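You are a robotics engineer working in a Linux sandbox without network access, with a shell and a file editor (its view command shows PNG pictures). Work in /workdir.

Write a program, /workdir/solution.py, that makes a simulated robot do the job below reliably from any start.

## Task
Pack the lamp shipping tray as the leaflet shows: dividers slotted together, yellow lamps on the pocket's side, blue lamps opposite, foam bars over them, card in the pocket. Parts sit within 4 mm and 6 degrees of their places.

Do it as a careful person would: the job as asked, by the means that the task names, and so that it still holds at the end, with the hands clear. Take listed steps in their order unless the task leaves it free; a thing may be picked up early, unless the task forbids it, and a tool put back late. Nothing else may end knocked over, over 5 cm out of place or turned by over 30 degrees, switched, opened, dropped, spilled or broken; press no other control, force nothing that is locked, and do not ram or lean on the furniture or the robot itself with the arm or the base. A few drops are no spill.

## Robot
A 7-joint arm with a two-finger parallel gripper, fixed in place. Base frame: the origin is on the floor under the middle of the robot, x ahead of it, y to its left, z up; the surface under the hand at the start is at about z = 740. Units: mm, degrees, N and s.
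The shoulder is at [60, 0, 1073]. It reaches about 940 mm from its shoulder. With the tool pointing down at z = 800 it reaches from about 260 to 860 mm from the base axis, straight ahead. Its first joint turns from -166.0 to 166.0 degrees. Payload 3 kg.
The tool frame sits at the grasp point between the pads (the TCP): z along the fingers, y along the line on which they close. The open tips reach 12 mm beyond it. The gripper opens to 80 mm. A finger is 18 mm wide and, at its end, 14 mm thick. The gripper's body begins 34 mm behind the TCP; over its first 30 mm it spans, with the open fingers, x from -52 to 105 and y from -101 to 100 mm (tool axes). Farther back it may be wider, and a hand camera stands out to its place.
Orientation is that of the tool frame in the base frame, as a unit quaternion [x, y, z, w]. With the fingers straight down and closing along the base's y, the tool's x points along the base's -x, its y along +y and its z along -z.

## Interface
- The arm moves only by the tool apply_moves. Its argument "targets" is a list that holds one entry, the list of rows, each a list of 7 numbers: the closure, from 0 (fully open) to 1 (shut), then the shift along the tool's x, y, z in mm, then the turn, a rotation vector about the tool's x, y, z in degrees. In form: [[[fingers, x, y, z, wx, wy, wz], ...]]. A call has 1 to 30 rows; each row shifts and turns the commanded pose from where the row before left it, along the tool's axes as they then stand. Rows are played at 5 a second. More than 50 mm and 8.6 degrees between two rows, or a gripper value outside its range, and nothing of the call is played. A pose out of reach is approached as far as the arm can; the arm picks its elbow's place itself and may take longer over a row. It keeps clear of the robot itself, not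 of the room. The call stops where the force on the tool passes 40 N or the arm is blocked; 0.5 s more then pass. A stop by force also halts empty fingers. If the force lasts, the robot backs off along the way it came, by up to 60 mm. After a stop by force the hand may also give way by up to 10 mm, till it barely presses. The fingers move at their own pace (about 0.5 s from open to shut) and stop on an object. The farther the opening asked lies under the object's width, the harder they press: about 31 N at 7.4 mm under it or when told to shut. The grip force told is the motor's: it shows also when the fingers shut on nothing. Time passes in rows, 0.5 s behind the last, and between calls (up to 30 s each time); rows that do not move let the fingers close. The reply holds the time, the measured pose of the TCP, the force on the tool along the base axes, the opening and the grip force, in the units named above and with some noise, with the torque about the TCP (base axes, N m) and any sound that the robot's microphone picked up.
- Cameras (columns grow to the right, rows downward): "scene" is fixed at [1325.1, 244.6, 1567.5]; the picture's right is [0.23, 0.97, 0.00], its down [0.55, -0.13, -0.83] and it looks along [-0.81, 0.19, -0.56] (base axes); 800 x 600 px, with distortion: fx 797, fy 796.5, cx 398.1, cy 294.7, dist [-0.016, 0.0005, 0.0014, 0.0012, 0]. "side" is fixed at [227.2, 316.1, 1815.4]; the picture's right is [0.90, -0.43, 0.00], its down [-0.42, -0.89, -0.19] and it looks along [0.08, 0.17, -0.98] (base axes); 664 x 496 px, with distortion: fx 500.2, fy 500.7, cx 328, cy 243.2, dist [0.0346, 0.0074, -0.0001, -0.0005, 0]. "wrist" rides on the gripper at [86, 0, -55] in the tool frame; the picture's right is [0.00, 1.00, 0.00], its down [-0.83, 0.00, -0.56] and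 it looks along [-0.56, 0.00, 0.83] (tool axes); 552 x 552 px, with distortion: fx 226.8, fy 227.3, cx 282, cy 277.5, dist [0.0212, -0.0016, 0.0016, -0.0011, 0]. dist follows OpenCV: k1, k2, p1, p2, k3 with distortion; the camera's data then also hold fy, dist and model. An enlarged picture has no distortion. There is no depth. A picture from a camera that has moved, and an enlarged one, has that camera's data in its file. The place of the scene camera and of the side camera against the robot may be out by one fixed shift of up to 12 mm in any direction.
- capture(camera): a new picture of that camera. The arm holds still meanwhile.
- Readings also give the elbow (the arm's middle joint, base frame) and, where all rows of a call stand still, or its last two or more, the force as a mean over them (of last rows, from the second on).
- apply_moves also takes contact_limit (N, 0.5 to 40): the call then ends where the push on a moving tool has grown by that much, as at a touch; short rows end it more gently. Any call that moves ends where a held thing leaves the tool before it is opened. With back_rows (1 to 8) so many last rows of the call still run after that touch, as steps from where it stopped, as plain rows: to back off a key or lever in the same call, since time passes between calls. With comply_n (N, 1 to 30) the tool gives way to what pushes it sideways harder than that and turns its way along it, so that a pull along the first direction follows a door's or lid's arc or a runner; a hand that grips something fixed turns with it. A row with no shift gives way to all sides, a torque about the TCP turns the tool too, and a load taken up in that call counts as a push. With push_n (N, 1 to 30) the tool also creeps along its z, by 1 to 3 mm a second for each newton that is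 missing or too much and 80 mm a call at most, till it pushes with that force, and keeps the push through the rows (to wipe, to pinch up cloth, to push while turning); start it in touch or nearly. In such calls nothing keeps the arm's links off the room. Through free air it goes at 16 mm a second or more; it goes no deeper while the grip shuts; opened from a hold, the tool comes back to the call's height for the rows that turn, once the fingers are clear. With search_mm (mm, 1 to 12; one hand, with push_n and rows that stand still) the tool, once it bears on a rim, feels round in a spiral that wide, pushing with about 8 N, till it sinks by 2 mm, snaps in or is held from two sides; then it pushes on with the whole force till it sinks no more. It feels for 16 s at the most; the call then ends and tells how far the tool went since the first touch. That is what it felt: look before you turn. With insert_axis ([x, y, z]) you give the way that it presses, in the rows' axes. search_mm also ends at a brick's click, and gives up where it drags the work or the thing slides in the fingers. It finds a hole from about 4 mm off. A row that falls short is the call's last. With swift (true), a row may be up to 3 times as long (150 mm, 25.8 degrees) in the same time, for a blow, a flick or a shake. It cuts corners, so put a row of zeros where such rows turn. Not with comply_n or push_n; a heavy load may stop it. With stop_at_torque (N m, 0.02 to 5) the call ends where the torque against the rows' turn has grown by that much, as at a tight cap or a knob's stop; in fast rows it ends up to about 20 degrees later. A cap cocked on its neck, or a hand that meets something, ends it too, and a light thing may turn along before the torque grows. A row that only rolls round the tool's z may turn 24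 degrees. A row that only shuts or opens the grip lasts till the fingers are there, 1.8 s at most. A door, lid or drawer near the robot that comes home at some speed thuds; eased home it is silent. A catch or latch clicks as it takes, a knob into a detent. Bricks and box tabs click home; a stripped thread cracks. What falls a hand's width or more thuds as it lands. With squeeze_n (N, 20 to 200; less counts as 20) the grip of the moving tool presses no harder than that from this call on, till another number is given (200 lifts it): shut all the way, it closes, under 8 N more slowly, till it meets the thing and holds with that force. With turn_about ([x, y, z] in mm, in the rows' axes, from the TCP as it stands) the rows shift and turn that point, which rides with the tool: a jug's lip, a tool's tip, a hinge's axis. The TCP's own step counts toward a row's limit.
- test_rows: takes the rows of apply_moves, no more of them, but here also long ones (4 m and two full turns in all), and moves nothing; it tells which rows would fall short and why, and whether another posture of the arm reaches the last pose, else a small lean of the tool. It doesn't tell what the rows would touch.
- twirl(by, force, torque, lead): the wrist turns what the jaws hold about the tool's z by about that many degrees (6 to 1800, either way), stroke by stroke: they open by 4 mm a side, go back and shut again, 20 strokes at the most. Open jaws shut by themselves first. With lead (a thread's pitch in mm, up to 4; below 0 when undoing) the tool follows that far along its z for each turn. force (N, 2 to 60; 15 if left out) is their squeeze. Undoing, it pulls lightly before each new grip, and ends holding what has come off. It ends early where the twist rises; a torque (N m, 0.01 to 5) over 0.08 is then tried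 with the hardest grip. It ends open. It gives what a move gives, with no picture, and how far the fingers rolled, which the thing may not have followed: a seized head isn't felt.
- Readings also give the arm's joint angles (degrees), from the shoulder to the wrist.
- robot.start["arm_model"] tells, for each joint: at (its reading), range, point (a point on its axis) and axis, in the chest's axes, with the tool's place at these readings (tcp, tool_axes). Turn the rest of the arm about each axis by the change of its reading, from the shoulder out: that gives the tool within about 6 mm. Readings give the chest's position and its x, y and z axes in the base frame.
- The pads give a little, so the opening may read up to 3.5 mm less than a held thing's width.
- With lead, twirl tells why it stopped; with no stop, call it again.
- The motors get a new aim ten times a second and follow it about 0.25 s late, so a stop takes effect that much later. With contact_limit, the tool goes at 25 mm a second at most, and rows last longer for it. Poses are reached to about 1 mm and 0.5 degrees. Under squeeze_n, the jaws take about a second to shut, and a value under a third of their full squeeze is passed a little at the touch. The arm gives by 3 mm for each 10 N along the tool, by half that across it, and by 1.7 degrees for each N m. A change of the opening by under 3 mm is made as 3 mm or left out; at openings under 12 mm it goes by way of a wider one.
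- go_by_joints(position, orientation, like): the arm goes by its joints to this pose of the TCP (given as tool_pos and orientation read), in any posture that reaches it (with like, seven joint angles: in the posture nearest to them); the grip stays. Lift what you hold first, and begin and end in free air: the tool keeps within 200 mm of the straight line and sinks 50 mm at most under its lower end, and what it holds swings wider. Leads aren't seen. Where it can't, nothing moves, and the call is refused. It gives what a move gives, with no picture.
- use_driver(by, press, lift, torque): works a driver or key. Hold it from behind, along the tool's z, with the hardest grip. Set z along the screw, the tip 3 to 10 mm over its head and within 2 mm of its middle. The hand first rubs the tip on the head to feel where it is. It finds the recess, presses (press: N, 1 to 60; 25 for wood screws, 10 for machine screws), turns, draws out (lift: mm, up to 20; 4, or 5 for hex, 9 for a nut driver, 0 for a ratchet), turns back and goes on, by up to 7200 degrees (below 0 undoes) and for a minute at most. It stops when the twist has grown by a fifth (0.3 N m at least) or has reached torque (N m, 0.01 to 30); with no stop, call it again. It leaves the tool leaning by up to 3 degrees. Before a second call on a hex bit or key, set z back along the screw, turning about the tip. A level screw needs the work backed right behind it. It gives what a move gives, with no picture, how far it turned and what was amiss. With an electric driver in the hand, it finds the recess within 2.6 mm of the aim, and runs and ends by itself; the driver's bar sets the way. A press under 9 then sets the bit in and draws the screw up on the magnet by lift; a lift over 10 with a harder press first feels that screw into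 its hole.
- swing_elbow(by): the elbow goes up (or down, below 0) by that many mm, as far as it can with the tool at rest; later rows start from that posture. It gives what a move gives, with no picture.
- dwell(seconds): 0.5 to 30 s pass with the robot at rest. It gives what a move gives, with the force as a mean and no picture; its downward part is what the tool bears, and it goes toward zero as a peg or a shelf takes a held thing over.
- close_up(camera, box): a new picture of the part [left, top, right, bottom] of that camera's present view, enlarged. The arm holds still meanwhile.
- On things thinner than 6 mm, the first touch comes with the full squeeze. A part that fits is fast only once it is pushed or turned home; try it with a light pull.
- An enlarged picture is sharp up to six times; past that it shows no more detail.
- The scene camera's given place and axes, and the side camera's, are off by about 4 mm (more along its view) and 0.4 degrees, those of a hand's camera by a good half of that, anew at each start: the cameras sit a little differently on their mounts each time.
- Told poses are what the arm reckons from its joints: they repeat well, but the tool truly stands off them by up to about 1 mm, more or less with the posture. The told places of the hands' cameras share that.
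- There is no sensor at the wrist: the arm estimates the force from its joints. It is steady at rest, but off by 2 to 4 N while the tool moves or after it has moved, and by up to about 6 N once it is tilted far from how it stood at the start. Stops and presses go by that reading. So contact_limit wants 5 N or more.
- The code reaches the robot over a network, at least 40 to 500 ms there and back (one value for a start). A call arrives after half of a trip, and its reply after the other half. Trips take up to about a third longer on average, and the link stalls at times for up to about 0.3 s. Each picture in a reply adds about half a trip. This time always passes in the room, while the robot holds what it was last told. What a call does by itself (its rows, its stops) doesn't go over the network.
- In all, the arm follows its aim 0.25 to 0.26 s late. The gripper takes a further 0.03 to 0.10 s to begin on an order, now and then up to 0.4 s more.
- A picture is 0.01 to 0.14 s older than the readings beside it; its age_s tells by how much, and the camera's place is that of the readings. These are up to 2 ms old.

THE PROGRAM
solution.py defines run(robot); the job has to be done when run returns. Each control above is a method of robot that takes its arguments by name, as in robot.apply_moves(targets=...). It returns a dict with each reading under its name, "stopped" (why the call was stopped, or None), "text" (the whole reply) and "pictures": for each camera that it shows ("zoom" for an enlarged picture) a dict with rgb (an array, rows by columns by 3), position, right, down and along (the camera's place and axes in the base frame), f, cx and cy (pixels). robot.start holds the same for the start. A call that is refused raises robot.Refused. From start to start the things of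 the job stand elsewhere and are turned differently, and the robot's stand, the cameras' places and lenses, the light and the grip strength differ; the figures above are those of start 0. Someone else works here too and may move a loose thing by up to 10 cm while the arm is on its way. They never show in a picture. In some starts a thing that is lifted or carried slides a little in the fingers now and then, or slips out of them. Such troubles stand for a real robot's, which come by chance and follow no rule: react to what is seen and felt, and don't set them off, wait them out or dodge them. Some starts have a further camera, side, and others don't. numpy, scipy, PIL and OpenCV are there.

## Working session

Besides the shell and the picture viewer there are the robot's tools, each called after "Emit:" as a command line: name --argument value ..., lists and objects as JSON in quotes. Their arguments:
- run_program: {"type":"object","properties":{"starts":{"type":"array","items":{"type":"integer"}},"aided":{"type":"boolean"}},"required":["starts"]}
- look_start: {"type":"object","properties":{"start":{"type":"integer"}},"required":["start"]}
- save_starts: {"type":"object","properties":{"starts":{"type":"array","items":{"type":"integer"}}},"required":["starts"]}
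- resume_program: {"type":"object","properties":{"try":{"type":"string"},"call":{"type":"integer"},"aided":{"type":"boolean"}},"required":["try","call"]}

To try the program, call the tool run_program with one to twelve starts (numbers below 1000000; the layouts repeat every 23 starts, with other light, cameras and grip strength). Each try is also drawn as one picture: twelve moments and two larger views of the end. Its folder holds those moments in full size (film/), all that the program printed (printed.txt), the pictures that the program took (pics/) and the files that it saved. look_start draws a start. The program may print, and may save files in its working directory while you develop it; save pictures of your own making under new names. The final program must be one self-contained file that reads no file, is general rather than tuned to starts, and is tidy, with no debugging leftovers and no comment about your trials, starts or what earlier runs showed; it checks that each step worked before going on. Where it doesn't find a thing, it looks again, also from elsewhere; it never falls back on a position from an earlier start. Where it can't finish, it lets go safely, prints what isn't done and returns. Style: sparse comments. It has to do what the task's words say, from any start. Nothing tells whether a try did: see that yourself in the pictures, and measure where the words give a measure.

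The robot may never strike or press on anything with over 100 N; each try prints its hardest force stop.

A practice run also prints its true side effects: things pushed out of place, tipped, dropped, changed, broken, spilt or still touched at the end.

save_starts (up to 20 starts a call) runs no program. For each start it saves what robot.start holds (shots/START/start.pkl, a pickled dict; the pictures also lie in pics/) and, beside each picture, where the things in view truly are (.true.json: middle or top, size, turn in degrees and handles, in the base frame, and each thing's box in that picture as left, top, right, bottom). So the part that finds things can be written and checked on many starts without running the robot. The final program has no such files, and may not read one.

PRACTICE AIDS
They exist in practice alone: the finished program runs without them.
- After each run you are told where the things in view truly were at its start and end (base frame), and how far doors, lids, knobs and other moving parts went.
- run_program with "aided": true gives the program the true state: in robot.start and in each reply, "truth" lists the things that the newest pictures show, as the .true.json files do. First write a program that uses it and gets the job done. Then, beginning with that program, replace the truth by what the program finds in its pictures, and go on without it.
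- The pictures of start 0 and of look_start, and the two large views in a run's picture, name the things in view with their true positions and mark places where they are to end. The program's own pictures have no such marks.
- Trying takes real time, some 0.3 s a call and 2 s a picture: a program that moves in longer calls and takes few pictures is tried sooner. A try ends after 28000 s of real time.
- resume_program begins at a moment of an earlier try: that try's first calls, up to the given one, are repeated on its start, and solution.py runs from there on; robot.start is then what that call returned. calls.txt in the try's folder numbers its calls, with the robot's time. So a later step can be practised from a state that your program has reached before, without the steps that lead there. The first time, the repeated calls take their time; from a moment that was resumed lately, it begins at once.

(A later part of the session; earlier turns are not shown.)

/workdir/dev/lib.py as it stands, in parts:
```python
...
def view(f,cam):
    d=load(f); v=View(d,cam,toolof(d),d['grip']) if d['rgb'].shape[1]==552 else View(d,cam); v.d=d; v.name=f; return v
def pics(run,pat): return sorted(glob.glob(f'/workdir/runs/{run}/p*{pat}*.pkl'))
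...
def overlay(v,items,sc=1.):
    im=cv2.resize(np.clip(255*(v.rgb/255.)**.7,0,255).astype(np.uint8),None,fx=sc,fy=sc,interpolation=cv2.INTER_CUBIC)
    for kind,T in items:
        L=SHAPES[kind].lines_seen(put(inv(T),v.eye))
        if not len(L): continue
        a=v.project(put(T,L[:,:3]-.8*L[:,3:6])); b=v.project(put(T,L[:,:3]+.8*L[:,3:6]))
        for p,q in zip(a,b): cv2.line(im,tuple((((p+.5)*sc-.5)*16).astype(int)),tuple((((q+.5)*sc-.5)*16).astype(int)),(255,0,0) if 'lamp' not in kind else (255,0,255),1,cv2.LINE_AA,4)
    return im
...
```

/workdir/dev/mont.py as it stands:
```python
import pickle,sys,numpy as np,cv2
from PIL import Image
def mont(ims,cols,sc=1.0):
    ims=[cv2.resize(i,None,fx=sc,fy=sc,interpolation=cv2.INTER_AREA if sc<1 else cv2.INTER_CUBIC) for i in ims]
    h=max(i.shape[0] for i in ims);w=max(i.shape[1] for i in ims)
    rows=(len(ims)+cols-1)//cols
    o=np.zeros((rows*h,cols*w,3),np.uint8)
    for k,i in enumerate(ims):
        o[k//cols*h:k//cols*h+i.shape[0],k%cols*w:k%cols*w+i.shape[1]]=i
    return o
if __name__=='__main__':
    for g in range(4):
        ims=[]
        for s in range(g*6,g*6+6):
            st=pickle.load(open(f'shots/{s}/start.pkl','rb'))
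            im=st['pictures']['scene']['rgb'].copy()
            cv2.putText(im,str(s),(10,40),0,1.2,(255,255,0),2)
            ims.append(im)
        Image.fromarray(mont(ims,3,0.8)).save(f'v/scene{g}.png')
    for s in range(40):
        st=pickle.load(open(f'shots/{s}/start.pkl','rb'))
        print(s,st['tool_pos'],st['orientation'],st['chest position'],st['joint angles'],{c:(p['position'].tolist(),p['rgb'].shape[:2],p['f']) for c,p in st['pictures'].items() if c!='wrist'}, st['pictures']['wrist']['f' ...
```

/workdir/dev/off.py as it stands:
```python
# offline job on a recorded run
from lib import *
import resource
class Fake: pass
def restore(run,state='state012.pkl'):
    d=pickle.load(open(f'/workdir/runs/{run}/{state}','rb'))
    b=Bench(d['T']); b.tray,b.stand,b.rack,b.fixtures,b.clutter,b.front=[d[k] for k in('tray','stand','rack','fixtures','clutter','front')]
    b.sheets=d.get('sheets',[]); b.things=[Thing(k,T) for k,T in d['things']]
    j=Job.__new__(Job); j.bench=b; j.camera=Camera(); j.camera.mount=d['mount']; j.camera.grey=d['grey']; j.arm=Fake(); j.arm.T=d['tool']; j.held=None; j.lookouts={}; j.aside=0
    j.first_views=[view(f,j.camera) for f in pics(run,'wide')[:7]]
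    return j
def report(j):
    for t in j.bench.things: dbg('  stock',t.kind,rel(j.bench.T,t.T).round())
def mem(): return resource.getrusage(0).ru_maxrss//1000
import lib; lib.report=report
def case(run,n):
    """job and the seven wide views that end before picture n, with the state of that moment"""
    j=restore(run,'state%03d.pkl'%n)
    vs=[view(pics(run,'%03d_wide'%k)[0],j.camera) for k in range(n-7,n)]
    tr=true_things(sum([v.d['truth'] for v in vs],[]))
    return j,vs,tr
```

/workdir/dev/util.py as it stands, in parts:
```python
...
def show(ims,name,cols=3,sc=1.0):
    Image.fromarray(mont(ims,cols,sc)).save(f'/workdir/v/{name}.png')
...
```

Emit:
resume_program --try "031_start93" --call 49

```text
start 93: the program ran to its end; ended at 105 s after 7 calls; force stops 0; side effects: ship long is still touched; picture: runs/032_start93/film.png
truly, at the start (base frame, mm): long divider middle [676.0, 139.0, 742.0], turned 48.0 degrees; short divider middle [567.0, 239.0, 771.0], turned 45.0 degrees; short divider middle [590.0, 216.0, 771.0], turned 45.0 degrees; short divider middle [614.0, 192.0, 771.0], turned 45.0 degrees; green batch card middle [544.0, 262.0, 783.0], turned 45.0 degrees; yellow stick lamp middle [55.0, 514.0, 797.0], turned 37.0 degrees; yellow stick lamp middle [254.0, 701.0, 797.0], turned -21.0 degrees; yellow stick lamp middle [426.0, 641.0, 797.0], turned 53.0 degrees; yellow stick lamp middle [137.0, 603.0, 797.0], turned -20.0 degrees; pink foam bar middle [304.0, 278.0, 749.0], turned -37.0 degrees; blue stick lamp middle [479.0, 730.0, 797.0], turned -118.0 degrees; blue stick lamp middle [179.0, 380.0, 797.0], turned 91.0 degrees; blue stick lamp middle [250.0, 600.0, 805.0], turned -45.0 degrees; blue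 stick lamp middle [205.0, 668.0, 797.0], turned 107.0 degrees; pink foam bar middle [360.0, 332.0, 749.0], turned -45.0 degrees; yellow lead middle [73.0, 660.0, 743.0]
truly, at the end (base frame, mm): long divider middle [676.0, 139.0, 742.0], turned 48.0 degrees; short divider middle [567.0, 239.0, 771.0], turned 45.0 degrees; short divider middle [590.0, 216.0, 771.0], turned 45.0 degrees; short divider middle [614.0, 192.0, 771.0], turned 45.0 degrees; green batch card middle [544.0, 262.0, 783.0], turned 45.0 degrees; yellow stick lamp middle [55.0, 514.0, 797.0], turned 37.0 degrees; yellow stick lamp middle [254.0, 701.0, 797.0], turned -21.0 degrees; yellow stick lamp middle [426.0, 641.0, 797.0], turned 53.0 degrees; yellow stick lamp middle [137.0, 603.0, 797.0], turned -20.0 degrees; pink foam bar middle [304.0, 278.0, 749.0], turned -37.0 degrees; blue stick lamp middle [479.0, 730.0, 797.0], turned -118.0 degrees; blue stick lamp middle [179.0, 380.0, 797.0], turned 91.0 degrees; blue stick lamp middle [250.0, 600.0, 805.0], turned -45.0 degrees; blue stick lamp middle [205.0, 668.0, 797.0], turned 107.0 degrees; pink foam bar middle [360.0, 332.0, 749.0], turned -45.0 degrees; splitter middle [758.0, 154.0, 748.0], turned -41.0 degrees
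```

```bash
cd /workdir; head -c 3000 runs/032_start93/printed.txt; cp bak/solution_dev_ctx8.py solution.py
```

```text
[749.5 220.4 752.2] [-1.8 -1.7  4.8] 64.2
time_s: 99.4
tool_pos: [749.5, 220.4, 752.2]
orientation: [-0.403, 0.915, 0.001, 0.002]
wrist_force: [-1.8, -1.6, 4.8]
mean force: [-1.83, -1.65, 4.8]
moment: [0.01, -0.04, 0.14]
grip_width: 64.2
grip_force: 0.2
joint angles: [29.2, 58.0, -14.8, 78.9, 18.0, 45.2, -39.2]
elbow: [340.9, 132.8, 1173.0]
chest position: [-0.2, -0.2, 1073.0]
chest axes: [[1.0, 0.0, 0.0001], [0.0, 1.0, 0.0], [-0.0001, 0.0, 1.0]]
58 None [749.1 219.9 752.2] [-1.  -1.5  4.6] [-0.1, -0.03, 0.1] 58.2 0.1
54 None [749.3 219.8 752.5] [-0.9 -1.6  4.5] [-0.12, -0.01, 0.11] 54.1 0.0
50 None [749.2 219.9 752.5] [-1.1 -1.5  4.6] [-0.12, -0.01, 0.13] 50.1 0.1
42 None [749.4 220.  752.5] [-0.4 -1.4  5. ] [0.0, 0.09, 0.1] 48.8 41.0
42 None [749.5 220.2 752.5] [ 0.5 -0.9  4.4] [0.01, 0.09, 0.07] 48.8 41.3
                                                                                                                                                                                                                                                                                                                                                                                                                                                                                                                                                                                                                                                                                                                                                                                                                                                                                                                                                                                                                                                                                                                                                                                                                                                                                                                                                                                                                                                                                                                  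                                                                                                                                                                                                                                                                                                                                                                                                                                                                                                                                                                                                                                                                                                                                                  
```

```bash
cd /workdir; grep -vE "^       |stock (blue|foam|card)" runs/031_start93/printed.txt | cut -c1-200 | sed -n 50,175p
```

```text
   gripped 48.8 41.7 off [ 0.   0.  -2.8]  [ 31.  58. -17.  79.  20.  46. -40.]
   in hand err[1.  0.3 0.4] tilt 90/90
   rests e0.77 c0.67 [-0.8  0.  -0.3 -0.   0. ] err[-0.4 -0.2  0. ] tilt 90/90 true err[-0. -1.  0.] tilt 90/90
long divider packs cost 96 G [-40.   0.  22.] [ -0. -36.   0.] from [ 360. -258.    2.  135.   90.] to [  0.   0.  59. 180.   0.] [call 155 p33 t282 real 246 cpu 123 547MB]
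   look e0.48 c0.31 shift [-0.   0.8  0.1] err[-0.5 -0.2  0.8] tilt 90/90
   look e0.51 c0.33 shift [ 0.   0.1 -0. ] err[-0.4 -0.2  0.9] tilt 90/90
   gripped 3.4 41.5 off [-0.8  0.2 -0.5]  [ 100.  -63. -143.  136.   91.   58. -102.]
   in hand err[-0.8 -0.1  0.2] tilt 0/0
   down (0, 0) aim -3 touched height 0.1 [ 1.3 -0.1  1.3] 3.4
   seated e0.63 c0.38 [ 0.7 -0.7  0.   0.1  0. ]
   rests e0.63 c0.38 [ 0.7 -0.7  0.   0.1  0. ] err[-1.6  0.8  0. ] tilt 0/0 true err[-0.9  0.   0. ] tilt 0/0
short divider packs cost 45 G [19.  0. 22.] [-0.  0.  0.] from [278. -50.  31. -90.   0.] to [ 54.   0.  59. -90.   0.] [call 172 p36 t316 real 259 cpu 125 547MB]
   look e0.58 c0.38 shift [0.2 0.1 0. ] err[-0.7  0.2  0. ] tilt 0/0
   look e0.67 c0.37 shift [0.2 0.  0. ] err[-0.8  0.3  0. ] tilt 0/0
   gripped 3.1 42.0 off [ 0.   0.8 -0.4]  [ 38.  32. -18. 122.  19.  29. -39.]
   in hand err[ 0.  -0.4  0.1] tilt 0/0
   down (0, 0) aim -3 touched height -0.2 [-0.3 -1.3  2.3] 3.1
   seated e0.56 c0.38 [-1.2 -0.4  0.   0.3  0. ]
   rests e0.56 c0.38 [-1.2 -0.4  0.   0.3  0. ] err[-0.4  0.5  0. ] tilt 0/0 true err[ 0.1 -0.6  0. ] tilt 0/0
short divider packs cost 42 G [19.  0. 22.] [-0.  0.  0.] from [245. -50.  31. -90.   0.] to [  0.   0.  59. -90.   0.] [call 194 p39 t348 real 270 cpu 126 547MB]
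   look e0.57 c0.38 shift [0.1 0.2 0. ] err[0.1 0.1 0. ] tilt 0/0
   look e0.66 c0.35 shift [0.4 0.1 0. ] err[-0.   0.4  0. ] tilt 0/0
   gripped 3.1 42.0 off [ 0.1 -0.4 -0.1]  [ 38.  30. -15. 125.  16.  27. -34.]
   in hand err[-0.3  0.6 -0.1] tilt 0/0
   down (0, 0) aim -3  height 0.8 [-2.2 -2.4  7.5] 3.1
   seated e0.53 c0.38 [ 0.1 -0.   0.  -0.1  0. ]
   rests e0.53 c0.38 [ 0.1 -0.   0.  -0.1  0. ] err[-0.2  0.7  0. ] tilt 0/0 true err[-0.2  0.8  0. ] tilt 0/0
short divider packs cost 67 G [44.  0. 22.] [-0.  0.  0.] from [212. -50.  31. -90.   0.] to [-54.   0.  59. -90.   0.] [call 215 p42 t377 real 280 cpu 127 547MB]
   look e0.62 c0.38 shift [ 0.4 -0.1  0. ] err[-0.2  0.3  0. ] tilt 0/0
   look e0.62 c0.34 shift [ 0.3 -0.   0. ] err[-0.2  0.6  0. ] tilt 0/0
   gripped 3.1 42.7 off [-0.5  0.3  0.2]  [ 39.  26. -14. 132.  15.  23. -32.]
   in hand err[-0.1  0.7  0.4] tilt 0/0
   down (0, 0) aim -3 touched height -0.1 [ 0.7 -1.5  3.6] 3.1
   seated e0.50 c0.38 [-0.1 -0.7  0.   0.2  0. ]
   rests e0.50 c0.38 [-0.1 -0.7  0.   0.2  0. ] err[-0.4  0.1  0. ] tilt 0/0 true err[0.3 0.  0. ] tilt 0/0
blue lamp packs cost 38 G [ 0.  0. 38.] [-0.  0.  0.] from [-268.  -19.   65.  -90.    0.] to [-81.  33.  63. -90.   0.] [call 233 p45 t404 real 296 cpu 134 547MB]
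   look e0.69 c0.40 shift [0.1 0.  0. ] err[-0.7  0.4  0. ] tilt 0/0
   look e0.74 c0.45 shift [-0.1  0.1  0. ] err[-0.9  0.4  0. ] tilt 0/0
   gripped 31.0 42.1 off [-0.3  0.1 -0. ]  [ 74.  32.  -1. 109.   0.  39.  27.]
   in hand e0.50 -> 0.52 [-1.6  0.  -1.7  0.   1.3] was err[-0.1  0.4 -0.3] tilt 0/0 now err[-0.1  2.  -2. ] tilt 2/0
   down (0, 0) aim -3  height -0.1 [-0.2 -1.5  5.3] 31.0
   seated e0.69 c0.38 [-0.6 -0.6  0.  -0.1  0. ]
   rests e0.69 c0.38 [-0.6 -0.6  0.  -0.1  0. ] err[0.2 0.4 0. ] tilt 0/0 true err[ 0.8 -0.2  0. ] tilt 0/0
blue lamp packs cost 38 G [ 0.  0. 38.] [-0.  0.  0.] from [-348.   -3.   57.  -90.    0.] to [ 27.  33.  63. -90.   0.] [call 255 p49 t440 real 312 cpu 139 547MB]
   look e0.68 c0.31 shift [0.2 0.3 0. ] err[-0.9  0.6  0. ] tilt 0/0
   look e0.79 c0.44 shift [-0.1 -0.1  0. ] err[-0.9  0.5  0. ] tilt 0/0
   gripped 30.3 42.3 off [-0.1  0.1 -0.3]  [78. 41.  0. 95. -1. 44. 33.]
   in hand e0.19 -> 0.38 [ -3.8   0.  -10.1  -0.    6.9] was err[ 1.6 -0.7  9.7] tilt 0/4 now err[ 1.6  3.  -0.4] tilt 7/4
   down (0, 0) aim -3 touched height 29.4 [ 0.9 -0.9  0.8] 29.5
   down (-2.5, 0) aim -3 touched height 9.6 [ 1.8 -1.3  1.2] 29.5
   seated e0.67 c0.27 [-0.3 -1.8  0.   0.1  0. ]
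   rests e0.67 c0.27 [-0.3 -1.8  0.   0.1  0. ] err[-0.5  0.1  0. ] tilt 0/0 true err[ 1.3 -0.2  0. ] tilt 0/0
blue lamp packs cost 64 G [ 0.  0. 38.] [ -0. -22.   0.] from [-162. -225.   57.  -60.    0.] to [  81.   33.   63. -135.    0.] [call 280 p53 t477 real 328 cpu 143 547MB]
   look e0.62 c0.07 shift [ 0.1 -0.2  0. ] err[ 0.  -0.3  0. ] tilt 0/0
   look e0.65 c0.15 shift [-0.1  0.3  0. ] err[-0.3 -0.2  0. ] tilt 0/0
   gripped 30.6 41.8 off [ 0.1 -0.   0.8]  [ 68.  12.   4. 141.  -2.  49.  -1.]
   in hand e0.46 -> 0.63 [ 1.2 -0.  -0.5  0.   1.4] was err[0.2 0.1 0.4] tilt 0/0 now err[-0.6 -0.7 -0.1] tilt 1/0
   down (0, 0) aim -1  height 0.1 [-0.4 -0.2  2.9] 30.6
   seated e0.63 c0.25 [ 1.7  0.3  0.  -0.2  0. ]
   rests e0.63 c0.25 [ 1.7  0.3  0.  -0.2  0. ] err[-0.8 -0.2  0. ] tilt 0/0 true err[0.2 1.3 0. ] tilt 0/0
blue lamp packs cost 80 G [ 0.  0. 38.] [ -0. -22.   0.] from [-197.  236.   57.   60.    0.] to [-27.  33.  63. -30.   0.] [call 302 p57 t511 real 341 cpu 145 547MB]
   look e0.59 c0.07 shift [ 0.1 -0.1  0. ] err[-0.   1.2  0. ] tilt 0/0
   look e0.67 c0.20 shift [-0.6 -0.   0. ] err[-0.4  0.8  0. ] tilt 0/0
   gripped 31.0 42.2 off [ 0.2  0.4 -0.8]  [  58.   70.    9.   46.  -31.   52. -118.]
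   in hand e0.58 -> 0.74 [-0.5 -0.  -1.  -0.   2.3] was err[ 0.9  0.4 -0.3] tilt 0/0 now err[ 0.5  0.6 -1.3] tilt 2/0
   down (0, 0) aim -3  height -0.4 [-1.9 -2.1  7.9] 31.0
   seated e0.60 c0.40 [-0.  -1.2  0.  -0.   0. ]
   rests e0.60 c0.40 [-0.  -1.2  0.  -0.   0. ] err[-0.2  0.9  0. ] tilt 0/0 true err[0.4 1.9 0. ] tilt 0/0
yellow lamp packs cost 38 G [ 0.  0. 38.] [-0.  0.  0.] from [-349.  -97.   57.  -30.    0.] to [ 81. -33.  63. -30.   0.] [call 325 p61 t550 real 360 cpu 152 547MB]
   look e0.65 c0.42 shift [0.2 0.2 0. ] err[0.1 0.5 0. ] tilt 0/0
   look e0.70 c0.40 shift [-0.1  0.3  0. ] err[-0.2  0.7  0. ] tilt 0/0
   gripped 30.4 41.8 off [-0.5  0.9 -0.4]  [ 70.  31.  12. 114. -10.  36. -16.]
   in hand e0.43 -> 0.79 [ 0.1  0.  -1.8  0.   1.5] was err[-1.4  0.4  0.7] tilt 0/1 now err[-1.3  0.4 -1.1] tilt 1/1
   down (0, 0) aim -3 touched height 18.1 [-1.1 -0.3  0.4] 30.4
   down (-2.5, 0) aim -3 touched height 20.6 [ 0.5 -0.8  0.2] 30.4
   down (2.5, 0) aim -3 touched height 17.9 [ 0.  -0.3  1. ] 30.4
   down (-5, 0) aim -3 touched height 22.0 [-1.3  0.   2. ] 30.4
   down (0, 2) aim -3 touched height 0.3 [-0.5 -1.6  1.4] 30.4
   seated e0.66 c0.50 [ 0.2  1.5  0.  -0.   0. ]
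   rests e0.66 c0.50 [ 0.2  1.5  0.  -0.   0. ] err[-0.3  0.1  0. ] tilt 0/0 true err[-1.2 -1.1  0. ] tilt 0/0
yellow lamp packs cost 38 G [ 0.  0. 38.] [-0.  0.  0.] from [-336.   56.   57.  -30.    0.] to [-81. -33.  63. -30.   0.] [call 364 p65 t607 real 384 cpu 157 547MB]
   look e0.67 c0.45 shift [0.3 0.1 0. ] err[-0.5  0.6  0. ] tilt 0/0
   look e0.74 c0.42 shift [-0.5 -0.   0. ] err[-0.8  0.2  0. ] tilt 0/0
   gripped 30.4 41.8 off [-0.2  0.9 -0.4]  [ 68.  49.   8.  81.  -8.  51. -26.]
   in hand e0.63 -> 0.71 [-0.7 -0.  -0.8  0.   1. ] was err[-0.9 -0.1 -0.2] tilt 0/1 now err[-1.5  0.3 -1. ] tilt 1/1
   down (0, 0) aim -3  height -0.3 [-1.4 -2.6  5.6] 30.4
   seated e0.57 c0.39 [-0.3 -0.4  0.  -0.1  0. ]
   rests e0.57 c0.39 [-0.3 -0.4  0.  -0.1  0. ] err[-1.   0.1  0. ] tilt 0/1 true err[-0.6  0.3  0. ] tilt 0/1
yellow lamp packs cost 38 G [ 0.  0. 38.] [-0.  0.  0.] from [-172.  135.   57.  -15.    0.] to [-27. -33.  63. -15.   0.] [call 385 p69 t640 real 397 cpu 159 547MB]
   look e0.65 c0.33 shift [-0.1  0.1 -0. ] err[-0.4  0.2  0. ] tilt 0/0
   look e0.77 c0.47 shift [-0.2  0.1  0. ] err[-0.6  0.1  0. ] tilt 0/0
   gripped 30.1 42.6 off [ 0.6  0.1 -0.2]  [ 56.  50.   6.  77.  -6.  52. -57.]
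   stop@394: stopped in row 5: the held thing left the tool; the commanded pose is  [ 0.  -0.6 -0.5]
   sound@394: ['heard: thud']
Looking again: stopped in row 5: the held thing left the tool; the commanded pose is now the measured one
[call 394 p71 t655 real 403 cpu 160 547MB]
  stock yellow lamp [-345. -217.   57.   45.    0.] err[-0.5  0.7  0. ] tilt 0/0
  stock yellow lamp [-126.  176.   16.   81.   90.] err[-0.1 -0.8  0. ] tilt 90/91
  missing {} front -274.5 [call 427 p78 t688 real 432 cpu 178 547MB]
yellow lamp packs cost 39 G [ 0.  0. 38.] [-0.  0.  0.] from [-345. -217.   57.  -90.    0.] to [  27.  -33.   63. -135.    0.] [call 427 p78 t688 real 433 cpu 179 547MB]
   look e0.73 c0.33 shift [ 0.5 -0.2  0. ] err[-0.1  0.9  0. ] tilt 0/0
   look e0.77 c0.45 shift [-0.1  0.2  0. ] err[-0.3  0.9  0. ] tilt 0/0
   gripped 30.9 41.5 off [-0.2 -0.4 -1. ]  [ 88.  18.   2. 134.  -2.  28.  47.]
   in hand e0.50 -> 0.59 [-0.9 -0.  -0.3  0.   0.6] was err[0.2 0.5 0.1] tilt 0/0 now err[ 0.8  1.1 -0.2] tilt 1/0
   down (0, 0) aim -3 touched height 0.0 [ 0.3 -2.4  1.2] 30.9
   seated e0.66 c0.47 [ 0.1 -1.3  0.   0.1  0. ]
   rests e0.66 c0.47 [ 0.1 -1.3  0.   0.1  0. ] err[-0.3  0.4  0. ] tilt 0/0 true err[ 0.7 -0.4  0. ] tilt 0/0
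yellow lamp STAGE cost 258 G [ -6.   0. -43.] [  -0. -110.    0.] from [-126.  176.   16.   -9.   90.] to [ 320. -199.   16.  -90.   90.] [call 448 p82 t737 real 471 cpu 201 547MB]
   look e0.62 c0.63 shift [0.  0.2 0.5] err[-0.2 -0.3  0. ] tilt 90/91
   look e0.76 c0.63 shift [ 0.   0.2 -0.1] err[-0.4 -0.3  0. ] tilt 90/91
   gripped 24.1 42.4 off [-0.1  0.  -0.6]  [  57.   54.    3.   87.  -45.   34. -124.]
   in hand e0.39 -> 0.56 [-1.1  0.   0.3  0.   3. ] was err[-0.3  0.2  0.2] tilt 90/91 now err[-0.3 -0.1  1.3] tilt 93/91
   rests e0.66 c0.64 [0.  2.6 0.6 0.  1.4] err[-0.6  0.8  0. ] tilt 90/91 true err[-3.3  1.5  0. ] tilt 90/91
yellow lamp packs cost 89 G [ 0.  0. 38.] [ -0. -22.   0.] from [ 323. -200.   16.  -89.   90.] to [-27. -33.  63.  30.   0.] [call 467 p86 t798 real 490 cpu 202 547MB]
   look e0.50 c0.25 shift [ 0. -0.  0.] err[-0.6  0.8  0. ] tilt 90/91
   look e0.14 c0.16 shift [ 0. -0. -0.] err[-0.7  0.8  0. ] tilt 90/91
Looking again: the yellow lamp is not where it was
[call 474 p88 t809 real 494 cpu 203 547MB]
UNWIND [  -1.   21.  -12.  149.  117.   67. -168.]
  stock yellow lamp [ 323. -200.   16.  -88.   90.] err[-0.3  0.6  0. ] tilt 90/91
  missing {} front -274.5 [call 514 p95 t851 real 527 cpu 222 562MB]
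yellow lamp packs cost 101 G [ 0.  0. 38.] [-0. 30.  0.] from [ 323. -200.   16.   73.   90.] to [-27. -33.  63. -30.   0.] [call 514 p95 t851 real 528 cpu 223 562MB]
Looking again: no free way
[call 514 p95 t851 real 528 cpu 224 562MB]
  stock yellow lamp [ 323. -201.   16.  -88.   90.] err[-0.7  0.1  0. ] tilt 90/91
  missing {} front -274.5 [call 544 p102 t903 real 561 cpu 244 562MB]
```

```bash
cd /workdir; grep -vE "^       |stock (blue|foam|card)" runs/031_start93/printed.txt | cut -c1-200 | sed -n 176,240p; cd dev; cat > t1.py <<'E'
from off import *
import util
r='031_start93'
fs=pics(r,'086')+pics(r,'087')+[f for f in pics(r,'yellow') if int(os.path.basename(f)[1:4])>100]
print([os.path.basename(f) for f in fs])
j=restore(r,'state095.pkl')
th=[t for t in j.bench.things if t.kind=='yellow lamp' and t.tilt>45][0]
ims=[]
for f in fs[:8]:
    v=view(f,j.camera)
    ims.append(cv2.resize(overlay(v,[(th.kind,th.T)]),(480,480)))
util.show(ims,'a',4)
E
python3 t1.py
```

```text
yellow lamp packs cost 105 G [ 0.  0. 38.] [-0. 15.  0.] from [ 323. -201.   16.   53.   90.] to [-27. -33.  63. -30.   0.] [call 544 p102 t903 real 561 cpu 244 562MB]
Looking again: no free way
[call 544 p102 t903 real 562 cpu 245 562MB]
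  stock yellow lamp [ 323. -200.   16.  -89.   90.] err[-0.3  0.7  0. ] tilt 90/91
  missing {} front -274.5 [call 578 p109 t957 real 596 cpu 264 562MB]
yellow lamp packs cost 119 G [ 0.  0. 38.] [ -0. -12.   0.] from [ 323. -200.   16.  -89.   90.] to [-27. -33.  63.  30.   0.] [call 578 p109 t957 real 603 cpu 271 562MB]
   look e0.23 c0.18 shift [ 0.  0. -0.] err[-0.3  0.7  0. ] tilt 90/91
Looking again: the yellow lamp is not where it was
[call 581 p110 t989 real 609 cpu 272 562MB]
UNWIND [  12.   18.  -28.  153.  118.   80. -166.]
  stock yellow lamp [ 323. -200.   16.   91.   90.] err[-0.4  0.7  0. ] tilt 90/91
  missing {} front -274.5 [call 621 p117 t1033 real 639 cpu 290 562MB]
yellow lamp STAGE cost 91 G [ 0.  0. 32.] [ -0. -32.   0.] from [ 323. -200.   16.   91.   90.] to [ 320. -149.   57.  -90.    0.] [call 621 p117 t1033 real 646 cpu 297 562MB]
   look e0.70 c0.45 shift [ 0.  0. -0.] err[-0.4  0.7  0. ] tilt 90/91
   look e0.00 c0.17 shift [ 0.  -0.1  0.7] err[-0.4 -0.   0. ] tilt 90/91
Looking again: the yellow lamp is not where it was
[call 627 p119 t1065 real 652 cpu 298 562MB]
UNWIND [   3.   18.  -10.  148.  118.   53. -162.]
  stock yellow lamp [ 323. -200.   16.  -88.   90.] err[-0.6  0.5  0. ] tilt 90/91
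  missing {} front -274.5 [call 665 p126 t1106 real 683 cpu 318 562MB]
yellow lamp STAGE cost 92 G [ 0.  0. 32.] [ -0. -90.   0.] from [ 323. -200.   16.  -88.   90.] to [ 320. -149.   57.  180.    0.] [call 665 p126 t1106 real 690 cpu 325 562MB]
   look e0.72 c0.51 shift [0.  0.  0.4] err[-0.6  0.1  0. ] tilt 90/91
   look e0.93 c0.50 shift [0.  0.1 0.1] err[-0.5  0.   0. ] tilt 90/91
   gripped 30.0 42.0 off [-0.2 -0.3  0.1]  [  3.  26.   1. 143.  -2.  11. -41.]
   in hand e0.39 -> 0.72 [ 1.4  0.  -2.2  0.   4.2] was err[1.1 0.  0.4] tilt 0/1 now err[-0.3 -0.  -1.7] tilt 4/1
   rests e0.65 c0.27 [   3.6   -0.3    0.  -135.     0. ] err[-1.9  0.1  0. ] tilt 0/0 true err[ 1.7 -0.2  0. ] tilt 0/0
yellow lamp packs cost 41 G [ 0.  0. 38.] [-0.  0.  0.] from [ 316. -149.   57.  180.    0.] to [ -27.  -33.   63. -150.    0.] [call 688 p130 t1170 real 707 cpu 327 562MB]
   look e0.70 c0.43 shift [ 1.1 -1.   0. ] err[-0.4  0.2  0. ] tilt 0/0
   look e0.74 c0.50 shift [-0.2  0.1  0. ] err[-0.6  0.1  0. ] tilt 0/0
   gripped 30.3 42.2 off [-0.4  0.3  0.4]  [ 18.  19.  -7. 133.   5.  27.  53.]
   in hand e0.69 -> 0.73 [-0.7  0.  -0.8  0.   1.2] was err[0.3 0.1 0.1] tilt 0/1 now err[ 0.9  0.5 -0.7] tilt 1/1
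   down (0, 0) aim -3  height 0.0 [-0.3 -2.7  7.4] 30.3
   seated e0.57 c0.41 [ 0.5 -0.9  0.   0.   0. ]
   rests e0.57 c0.41 [ 0.5 -0.9  0.   0.   0. ] err[0.2 0.8 0. ] tilt 0/0 true err[1.1 0.3 0. ] tilt 0/0
foam bar packs cost 73 G [0.  0.  7.5] [ -0. -24.   0.] from [  -2. -208.    9.    8.    0.] to [-0. 33. 96.  0.  0.] [call 710 p134 t1202 real 719 cpu 328 562MB]
   look e0.75 c0.79 shift [0.1 0.4 0. ] err[-0.3  0.5  0. ] tilt 0/0
   look e0.67 c0.77 shift [ 0.1 -0.1  0. ] err[-0.2  0.5  0. ] tilt 0/0
   gripped 30.9 13.3 off [-0.2 -0.2  1.4]  [ 40.  20.  10. 150. -75.  28. -22.]
   in hand err[-0.5  0.1  2.9] tilt 0/0
   down (0, 0) aim 1 touched height 33.9 [-1.5 -2.9  0.3] 41.7
   seated e0.73 c0.78 [-0.2 -0.   0.   0.2  0. ]
   rests e0.73 c0.78 [-0.2 -0.   0.   0.2  0. ] err[0.3 0.5 0. ] tilt 0/0 true err[0.5 0.5 0. ] tilt 0/0
foam bar STAGE cost 140 G [-54.   0.   6.] [-0. -0. 90.] from [  -0. -131.    9.  180.    0.] to [ 240. -179.    9.  180.    0.] [call 731 p137 t1233 real 733 cpu 331 562MB]
   look e0.71 c0.81 shift [-0.   0.2  0. ] err[-0.3  0.3  0. ] tilt 0/0
   look e0.62 c0.66 shift [ 0.1 -0.1  0. ] err[-0.3  0.3  0. ] tilt 0/0
   gripped 12.3 20.0 off [0.  0.1 0.2]  [ 35.  25.   4. 144.  -8.  11.   2.]
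   stop@744: stopped in row 21: the held thing left the tool; the commanded pose is [-0.2 -1.9  1.2]
   sound@744: ['heard: thud']
Looking again: stopped in row 21: the held thing left the tool; the commanded pose is now the measured one
[call 744 p139 t1255 real 743 cpu 332 562MB]
  missing {} front -274.5 [call 777 p146 t1290 real 763 cpu 341 562MB]
foam bar packs cost 56 G [54.  0.  6.] [-0.  0.  0.] from [ 241. -181.    9.   -1.    0.] to [  0. -33.  96.   0.   0.] [call 777 p146 t1290 real 763 cpu 341 562MB]
   look e0.78 c0.75 shift [-0.3  0.4  0. ] err[-0.2  0.1  0. ] tilt 0/0
   look e0.71 c0.71 shift [-0.5 -0.3  0. ] err[-0.7 -0.2  0. ] tilt 0/0
   gripped 30.8 13.1 off [-0.7 -0.7  0.1]  [  14.   28.   -3.  138.    5.   14. -127.]
   in hand err[ 0.4 -0.4 -0.6] tilt 0/1
   down (0, 0) aim -1  height -0.2 [-1.7 -2.1  6. ] 46.5
   seated e0.68 c0.50 [-1.   0.7  0.   0.2  0. ]
   rests e0.68 c0.50 [-1.   0.7  0.   0.2  0. ] err[-0.4  0.2  0. ] tilt 0/0 true err[ 0.5 -0.4  0. ] tilt 0/0
card packs cost 54 G [19.   0.  34.5] [-0. 12.  0.] from [179. -50.  44. -90.   0.] to [-55. -78.  76.   0.   0.] [call 798 p149 t1329 real 778 cpu 343 562MB]
   look e0.66 c0.25 shift [0.5 0.2 0. ] err[-0.8  0.6  0.5] tilt 0/0
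   look e0.74 c0.38 shift [0.3 0.  0. ] err[-0.8  0.9  0.5] tilt 0/0
   gripped 1.2 42.4 off [ 0.1 -0.1  0.3]  [ 30.  22.  -0. 137.  18.  10. -33.]
   in hand err[-0.4  0.1 -0.2] tilt 0/1
   down (0, 0) aim 3  height 3.5 [-0.3 -0.7  2. ] 1.2
['p086_pre_yellow_lamp.pkl', 'p087_low_yellow_lamp.pkl', 'p109_pre_yellow_lamp.pkl', 'p117_pre_yellow_lamp.pkl', 'p118_low_yellow_lamp.pkl', 'p126_pre_yellow_lamp.pkl', 'p127_low_yellow_lamp.pkl', 'p128_hand_yellow_lamp.pkl', 'p129_post_yellow_lamp.pkl', 'p130_pre_yellow_lamp.pkl', 'p131_low_yellow_lamp.pkl', 'p132_hand_yellow_lamp.pkl', 'p133_post_yellow_lamp.pkl']
```

View /workdir/v/a.png

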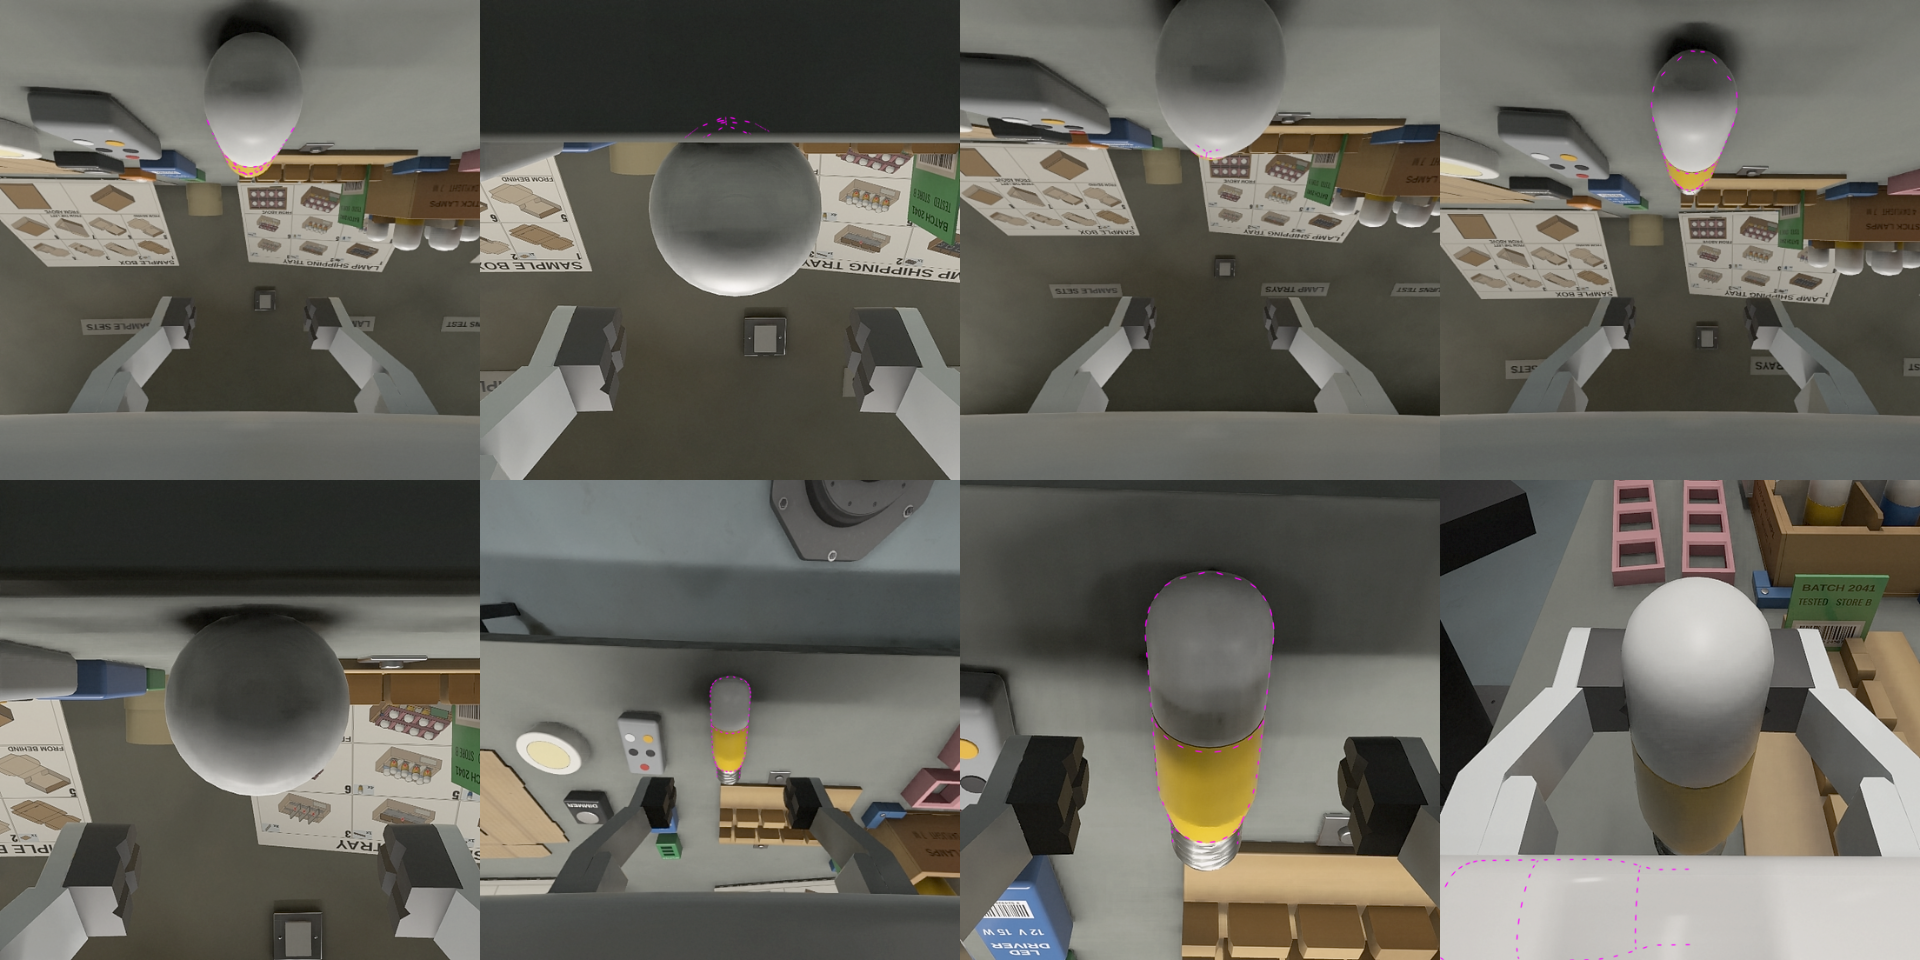

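```bash
cd /workdir; cat runs/0[0-3]*/printed.txt | grep "^   down" | awk '{print $2,$3}' | sort | uniq -c | sort -rn; grep -l "does not go in" runs/*/printed.txt; grep -B3 -A8 "down (2.5, 0)" runs/0[1-3]*/printed.txt | grep -E "down|hand|rests|gripped" | cut -c1-190 | head -70
```

```text
    594 (0, 0)
     27 (-2.5, 0)
     16 (2.5, 0)
      8 (0, 2)
      7 (0, -2)
      5 (-5, 0)
      5 (-4.5, 0)
      4 (4.5, 0)
      2 (5, 0)
runs/010_start6/printed.txt
runs/024_start65/printed.txt
runs/025_start23/printed.txt
runs/025_start38/printed.txt
runs/030_start38/printed.txt
runs/010_start6/printed.txt-   gripped 3.4 33.1 off [-0.2  0.1  0.3]  [ 63.  34.   7. 111.  -6.  36. -16.]
runs/010_start6/printed.txt-   in hand e0.31 -> 0.59 [-3.1 -0.   2.8 -0.   0.4] was err[ 0.9 -4.8  0.3] tilt 0/0 now err[ 0.9 -1.7  3.2] tilt 0/0
runs/010_start6/printed.txt-   down (0, 0) aim -6 touched height 22.4 [1.8 0.5 0. ] 3.4
runs/010_start6/printed.txt:   down (2.5, 0) aim -6 touched height 20.4 [ 0.6 -0.4  2.9] 3.4
runs/010_start6/printed.txt-   down (-2.5, 0) aim -6 touched height 20.9 [1.1 0.3 2.5] 3.4
runs/010_start6/printed.txt-   down (0, 2) aim -6 touched height 20.3 [0.8 0.8 0.6] 3.4
runs/010_start6/printed.txt-   down (0, -2) aim -6 touched height 20.1 [ 0.4 -0.1  1.7] 3.4
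runs/010_start6/printed.txt-   down (4.5, 0) aim -6 touched height 19.3 [0.2 0.8 1.4] 3.4
runs/010_start6/printed.txt-   down (-4.5, 0) aim -6 touched height 20.7 [0.8 0.8 2.3] 3.4
runs/011_start2/printed.txt-   gripped 30.7 37.9 off [-0.5  0.4  0.2]  [ 60.  35.  16. 105. -14.  42. -82.]
runs/011_start2/printed.txt-   in hand e0.56 -> 0.65 [-1.1  0.  -0.8  0.   1.1] was err[-0.1  0.1  0.5] tilt 0/0 now err[-1.  -0.4 -0.3] tilt 1/0
runs/011_start2/printed.txt-   down (0, 0) aim -2 touched height 16.6 [-0.1  0.7 -1.2] 30.7
runs/011_start2/printed.txt:   down (2.5, 0) aim -2 touched height 16.9 [-1.3  0.3 -1. ] 30.7
runs/011_start2/printed.txt-   down (-2.5, 0) aim -2  height -0.7 [1.3 0.6 2.9] 30.7
runs/011_start2/printed.txt-   rests e0.58 c0.37 [-1.3  1.   0.  -0.3  0. ] err[-0.1  0.6  0.3] tilt 0/0 true err[1.6 0.4 0.3] tilt 0/0
runs/011_start2/printed.txt-   gripped 30.3 38.1 off [ 0.  -0.4  0.5]  [ 74.  30.  23. 118. -19.  36. -55.]
runs/011_start2/printed.txt-   in hand e0.75 -> 0.79 [-0.5  0.  -1.   0.   0.8] was err[-0.9  0.5  0.9] tilt 0/0 now err[-1.4  0.3 -0.1] tilt 1/0
runs/014_start1/printed.txt-   gripped 3.1 39.5 off [ 0.6 -0.2 -0.1]  [ 44.  26. -14. 135.  51.  12. -63.]
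runs/014_start1/printed.txt-   in hand err[-0.6  2.1  4.1] tilt 0/4
runs/014_start1/printed.txt-   down (0, 0) aim -6 touched height 34.7 [ 0.7 -0.5  2.8] 3.1
runs/014_start1/printed.txt:   down (2.5, 0) aim -6 touched height 35.4 [ 0.7 -1.4  1.3] 3.1
runs/014_start1/printed.txt-   down (-2.5, 0) aim -6 touched height 7.1 [-0.5 -0.4  0.3] 3.1
runs/014_start1/printed.txt-   rests e0.35 c0.38 [-1.7 -0.2  0.   0.1  0. ] err[-0.3  2.4  0. ] tilt 0/0 true err[-0.1  0.6  0. ] tilt 0/0
runs/020_start38/printed.txt-   gripped 1.2 43.9 off [-1.  -0.4  0.4]  [-25.  48.  -3. 142.  92.  92. -99.]
runs/020_start38/printed.txt-   in hand err[-4.1 -0.4  4.7] tilt 0/1
runs/020_start38/printed.txt-   down (0, 0) aim -3 touched height 33.8 [0.2 1.4 6.2] 1.2
runs/020_start38/printed.txt:   down (2.5, 0) aim -3 touched height 1.0 [0.4 1.  4.9] 1.2
runs/020_start38/printed.txt-   rests e0.64 c0.00 [-1.  -0.2  0.   0.2  0. ] err[-0.8  0.8  3.7] tilt 0/3 true err[-1.8  0.6  3.7] tilt 0/3
runs/022_start47/printed.txt-   gripped 31.2 33.5 off [-0.  -0.4  0.9]  [ 60.  50.  18.  81. -18.  51. -81.]
runs/022_start47/printed.txt-   in hand e0.48 -> 0.54 [-1.9  0.  -1.1  0.   1.5] was err[-1.7  0.3 -0.1] tilt 0/1 now err[-3.3 -0.7 -1.2] tilt 1/1
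runs/022_start47/printed.txt-   down (0, 0) aim -3 touched height 19.4 [0.5 1.4 2. ] 31.2
runs/022_start47/printed.txt:   down (2.5, 0) aim -3 touched height 20.3 [-0.8  1.6  2.6] 31.2
runs/022_start47/printed.txt-   down (-2.5, 0) aim -3 touched height -1.2 [ 0.1 -0.2  1.2] 31.2
runs/022_start47/printed.txt-   rests e0.55 c0.42 [-0.6 -0.2  0.  -0.1  0. ] err[-1.  -0.2  0. ] tilt 0/1 true err[-0.6  0.2  0. ] tilt 0/1
runs/022_start47/printed.txt-   gripped 31.2 32.4 off [-1.   0.   0.9]  [ 60.  33.  23. 114. -21.  38. -68.]
runs/022_start47/printed.txt-   in hand e0.58 -> 0.71 [-1.4  0.  -1.   0.   0.9] was err[0.2 0.  0.1] tilt 0/1 now err[-1.1 -0.7 -0.9] tilt 1/1
runs/023_start49/printed.txt-   gripped 3.1 42.1 off [-0.   0.2  1. ]  [-65.  68.  -8.  84.  72. 108. -68.]
runs/023_start49/printed.txt-   in hand err[1.7 0.2 1.2] tilt 0/1
runs/023_start49/printed.txt-   down (0, 0) aim -3 touched height 24.6 [-0.4 -2.   2.4] 3.1
runs/023_start49/printed.txt:   down (2.5, 0) aim -3 touched height 3.3 [-0.4  1.1  0.2] 3.1
runs/023_start49/printed.txt-   rests e0.54 c0.38 [-0.6  0.3  0.  -0.3  0. ] err[-0.   0.4  0. ] tilt 0/0 true err[0.5 0.1 0. ] tilt 0/0
runs/023_start49/printed.txt-   gripped 3.1 42.2 off [ 0.2 -0.2  1. ]  [ -9.  36. -10. 112.  12.  32. -26.]
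runs/023_start49/printed.txt-   in hand err[-0.4 -0.6  0.9] tilt 0/0
runs/023_start49/printed.txt-   down (0, 0) aim -3 touched height 1.3 [-0.4  0.8  0.7] 3.1
runs/023_start49/printed.txt-   gripped 30.8 41.3 off [-0.  -0.9 -0.5]  [ 27.  65. -14.  62.   2.  26.  22.]
runs/023_start49/printed.txt-   in hand e0.39 -> 0.52 [-2.2  0.   0.7 -0.   0.1] was err[-1.2  1.3 -1. ] tilt 0/1 now err[-3.1  2.4 -0.3] tilt 0/1
runs/023_start49/printed.txt-   down (0, 0) aim -3 touched height 20.2 [1.  1.2 0. ] 30.8
runs/023_start49/printed.txt:   down (2.5, 0) aim -3 touched height 21.0 [1.2 2.4 1.9] 30.8
runs/023_start49/printed.txt-   down (-2.5, 0) aim -3  height -0.0 [-0.6  1.9  2.2] 30.8
runs/023_start49/printed.txt-   rests e0.51 c0.16 [-0.3 -0.7  0.  -0.   0. ] err[-1.   0.7  0. ] tilt 0/0 true err[-0.4  1.1  0. ] tilt 0/0
runs/023_start49/printed.txt-   gripped 31.1 42.0 off [-0.3 -0.1  0.1]  [28. 76. -5. 41. 10. 34. -9.]
runs/023_start49/printed.txt-   in hand e0.51 -> 0.62 [-0.4 -0.  -0.3  0.   2.2] was err[-1.2  0.9  0.2] tilt 0/1 now err[-1.6  1.1 -0.1] tilt 2/1
runs/024_start65/printed.txt-   gripped 3.1 45.1 off [0.  0.1 0.2]  [ 38.  40. -14. 106.  15.  36. -30.]
runs/024_start65/printed.txt-   in hand err[0.7 2.1 6.9] tilt 0/8
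runs/024_start65/printed.txt-   down (0, 0) aim -3 touched height 32.5 [2.8 3.1 0.7] 3.1
runs/024_start65/printed.txt:   down (2.5, 0) aim -3 touched height 32.9 [ 0.6  1.9 -0.5] 3.1
runs/024_start65/printed.txt-   down (-2.5, 0) aim -3 touched height 31.8 [ 0.6  1.3 -0.4] 3.1
runs/024_start65/printed.txt-   down (0, 2) aim -3 touched height 32.6 [0.4 2.3 1.1] 3.1
runs/024_start65/printed.txt-   down (0, -2) aim -3 touched height 32.8 [ 0.1 -0.3  0.1] 3.1
runs/024_start65/printed.txt-   down (4.5, 0) aim -3 touched height 33.6 [0.5 2.2 1.4] 3.1
runs/024_start65/printed.txt-   down (-4.5, 0) aim -3 touched height 22.8 [-0.7  0.2 -1.2] 3.1
runs/025_start23/printed.txt-   in hand err[-0.9  6.7  8.4] tilt 0/13
runs/025_start23/printed.txt-   down (0, 0) aim -3 touched height 35.4 [-0.8  1.5  3.6] 3.4
runs/025_start23/printed.txt-   down (-2.5, 0) aim -3 touched height 34.8 [ 0.8 -0.9  2.2] 3.4
runs/025_start23/printed.txt:   down (2.5, 0) aim -3 touched height 35.9 [1.5 1.1 2.4] 3.4
runs/025_start23/printed.txt-   down (0, 2) aim -3 touched height 35.1 [1.5 0.5 2.1] 3.4
runs/025_start23/printed.txt-   down (0, -2) aim -3 touched height 35.3 [ 0.  -1.8  1.5] 3.4
runs/025_start23/printed.txt-   down (-4.5, 0) aim -3 touched height 34.4 [-0.2 -0.4  2.6] 3.4
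runs/025_start23/printed.txt-   down (4.5, 0) aim -3 touched height 36.7 [-0.9  0.7  3.5] 3.4
runs/025_start23/printed.txt-   in hand err[-0.2  5.4  8.4] tilt 0/8
```

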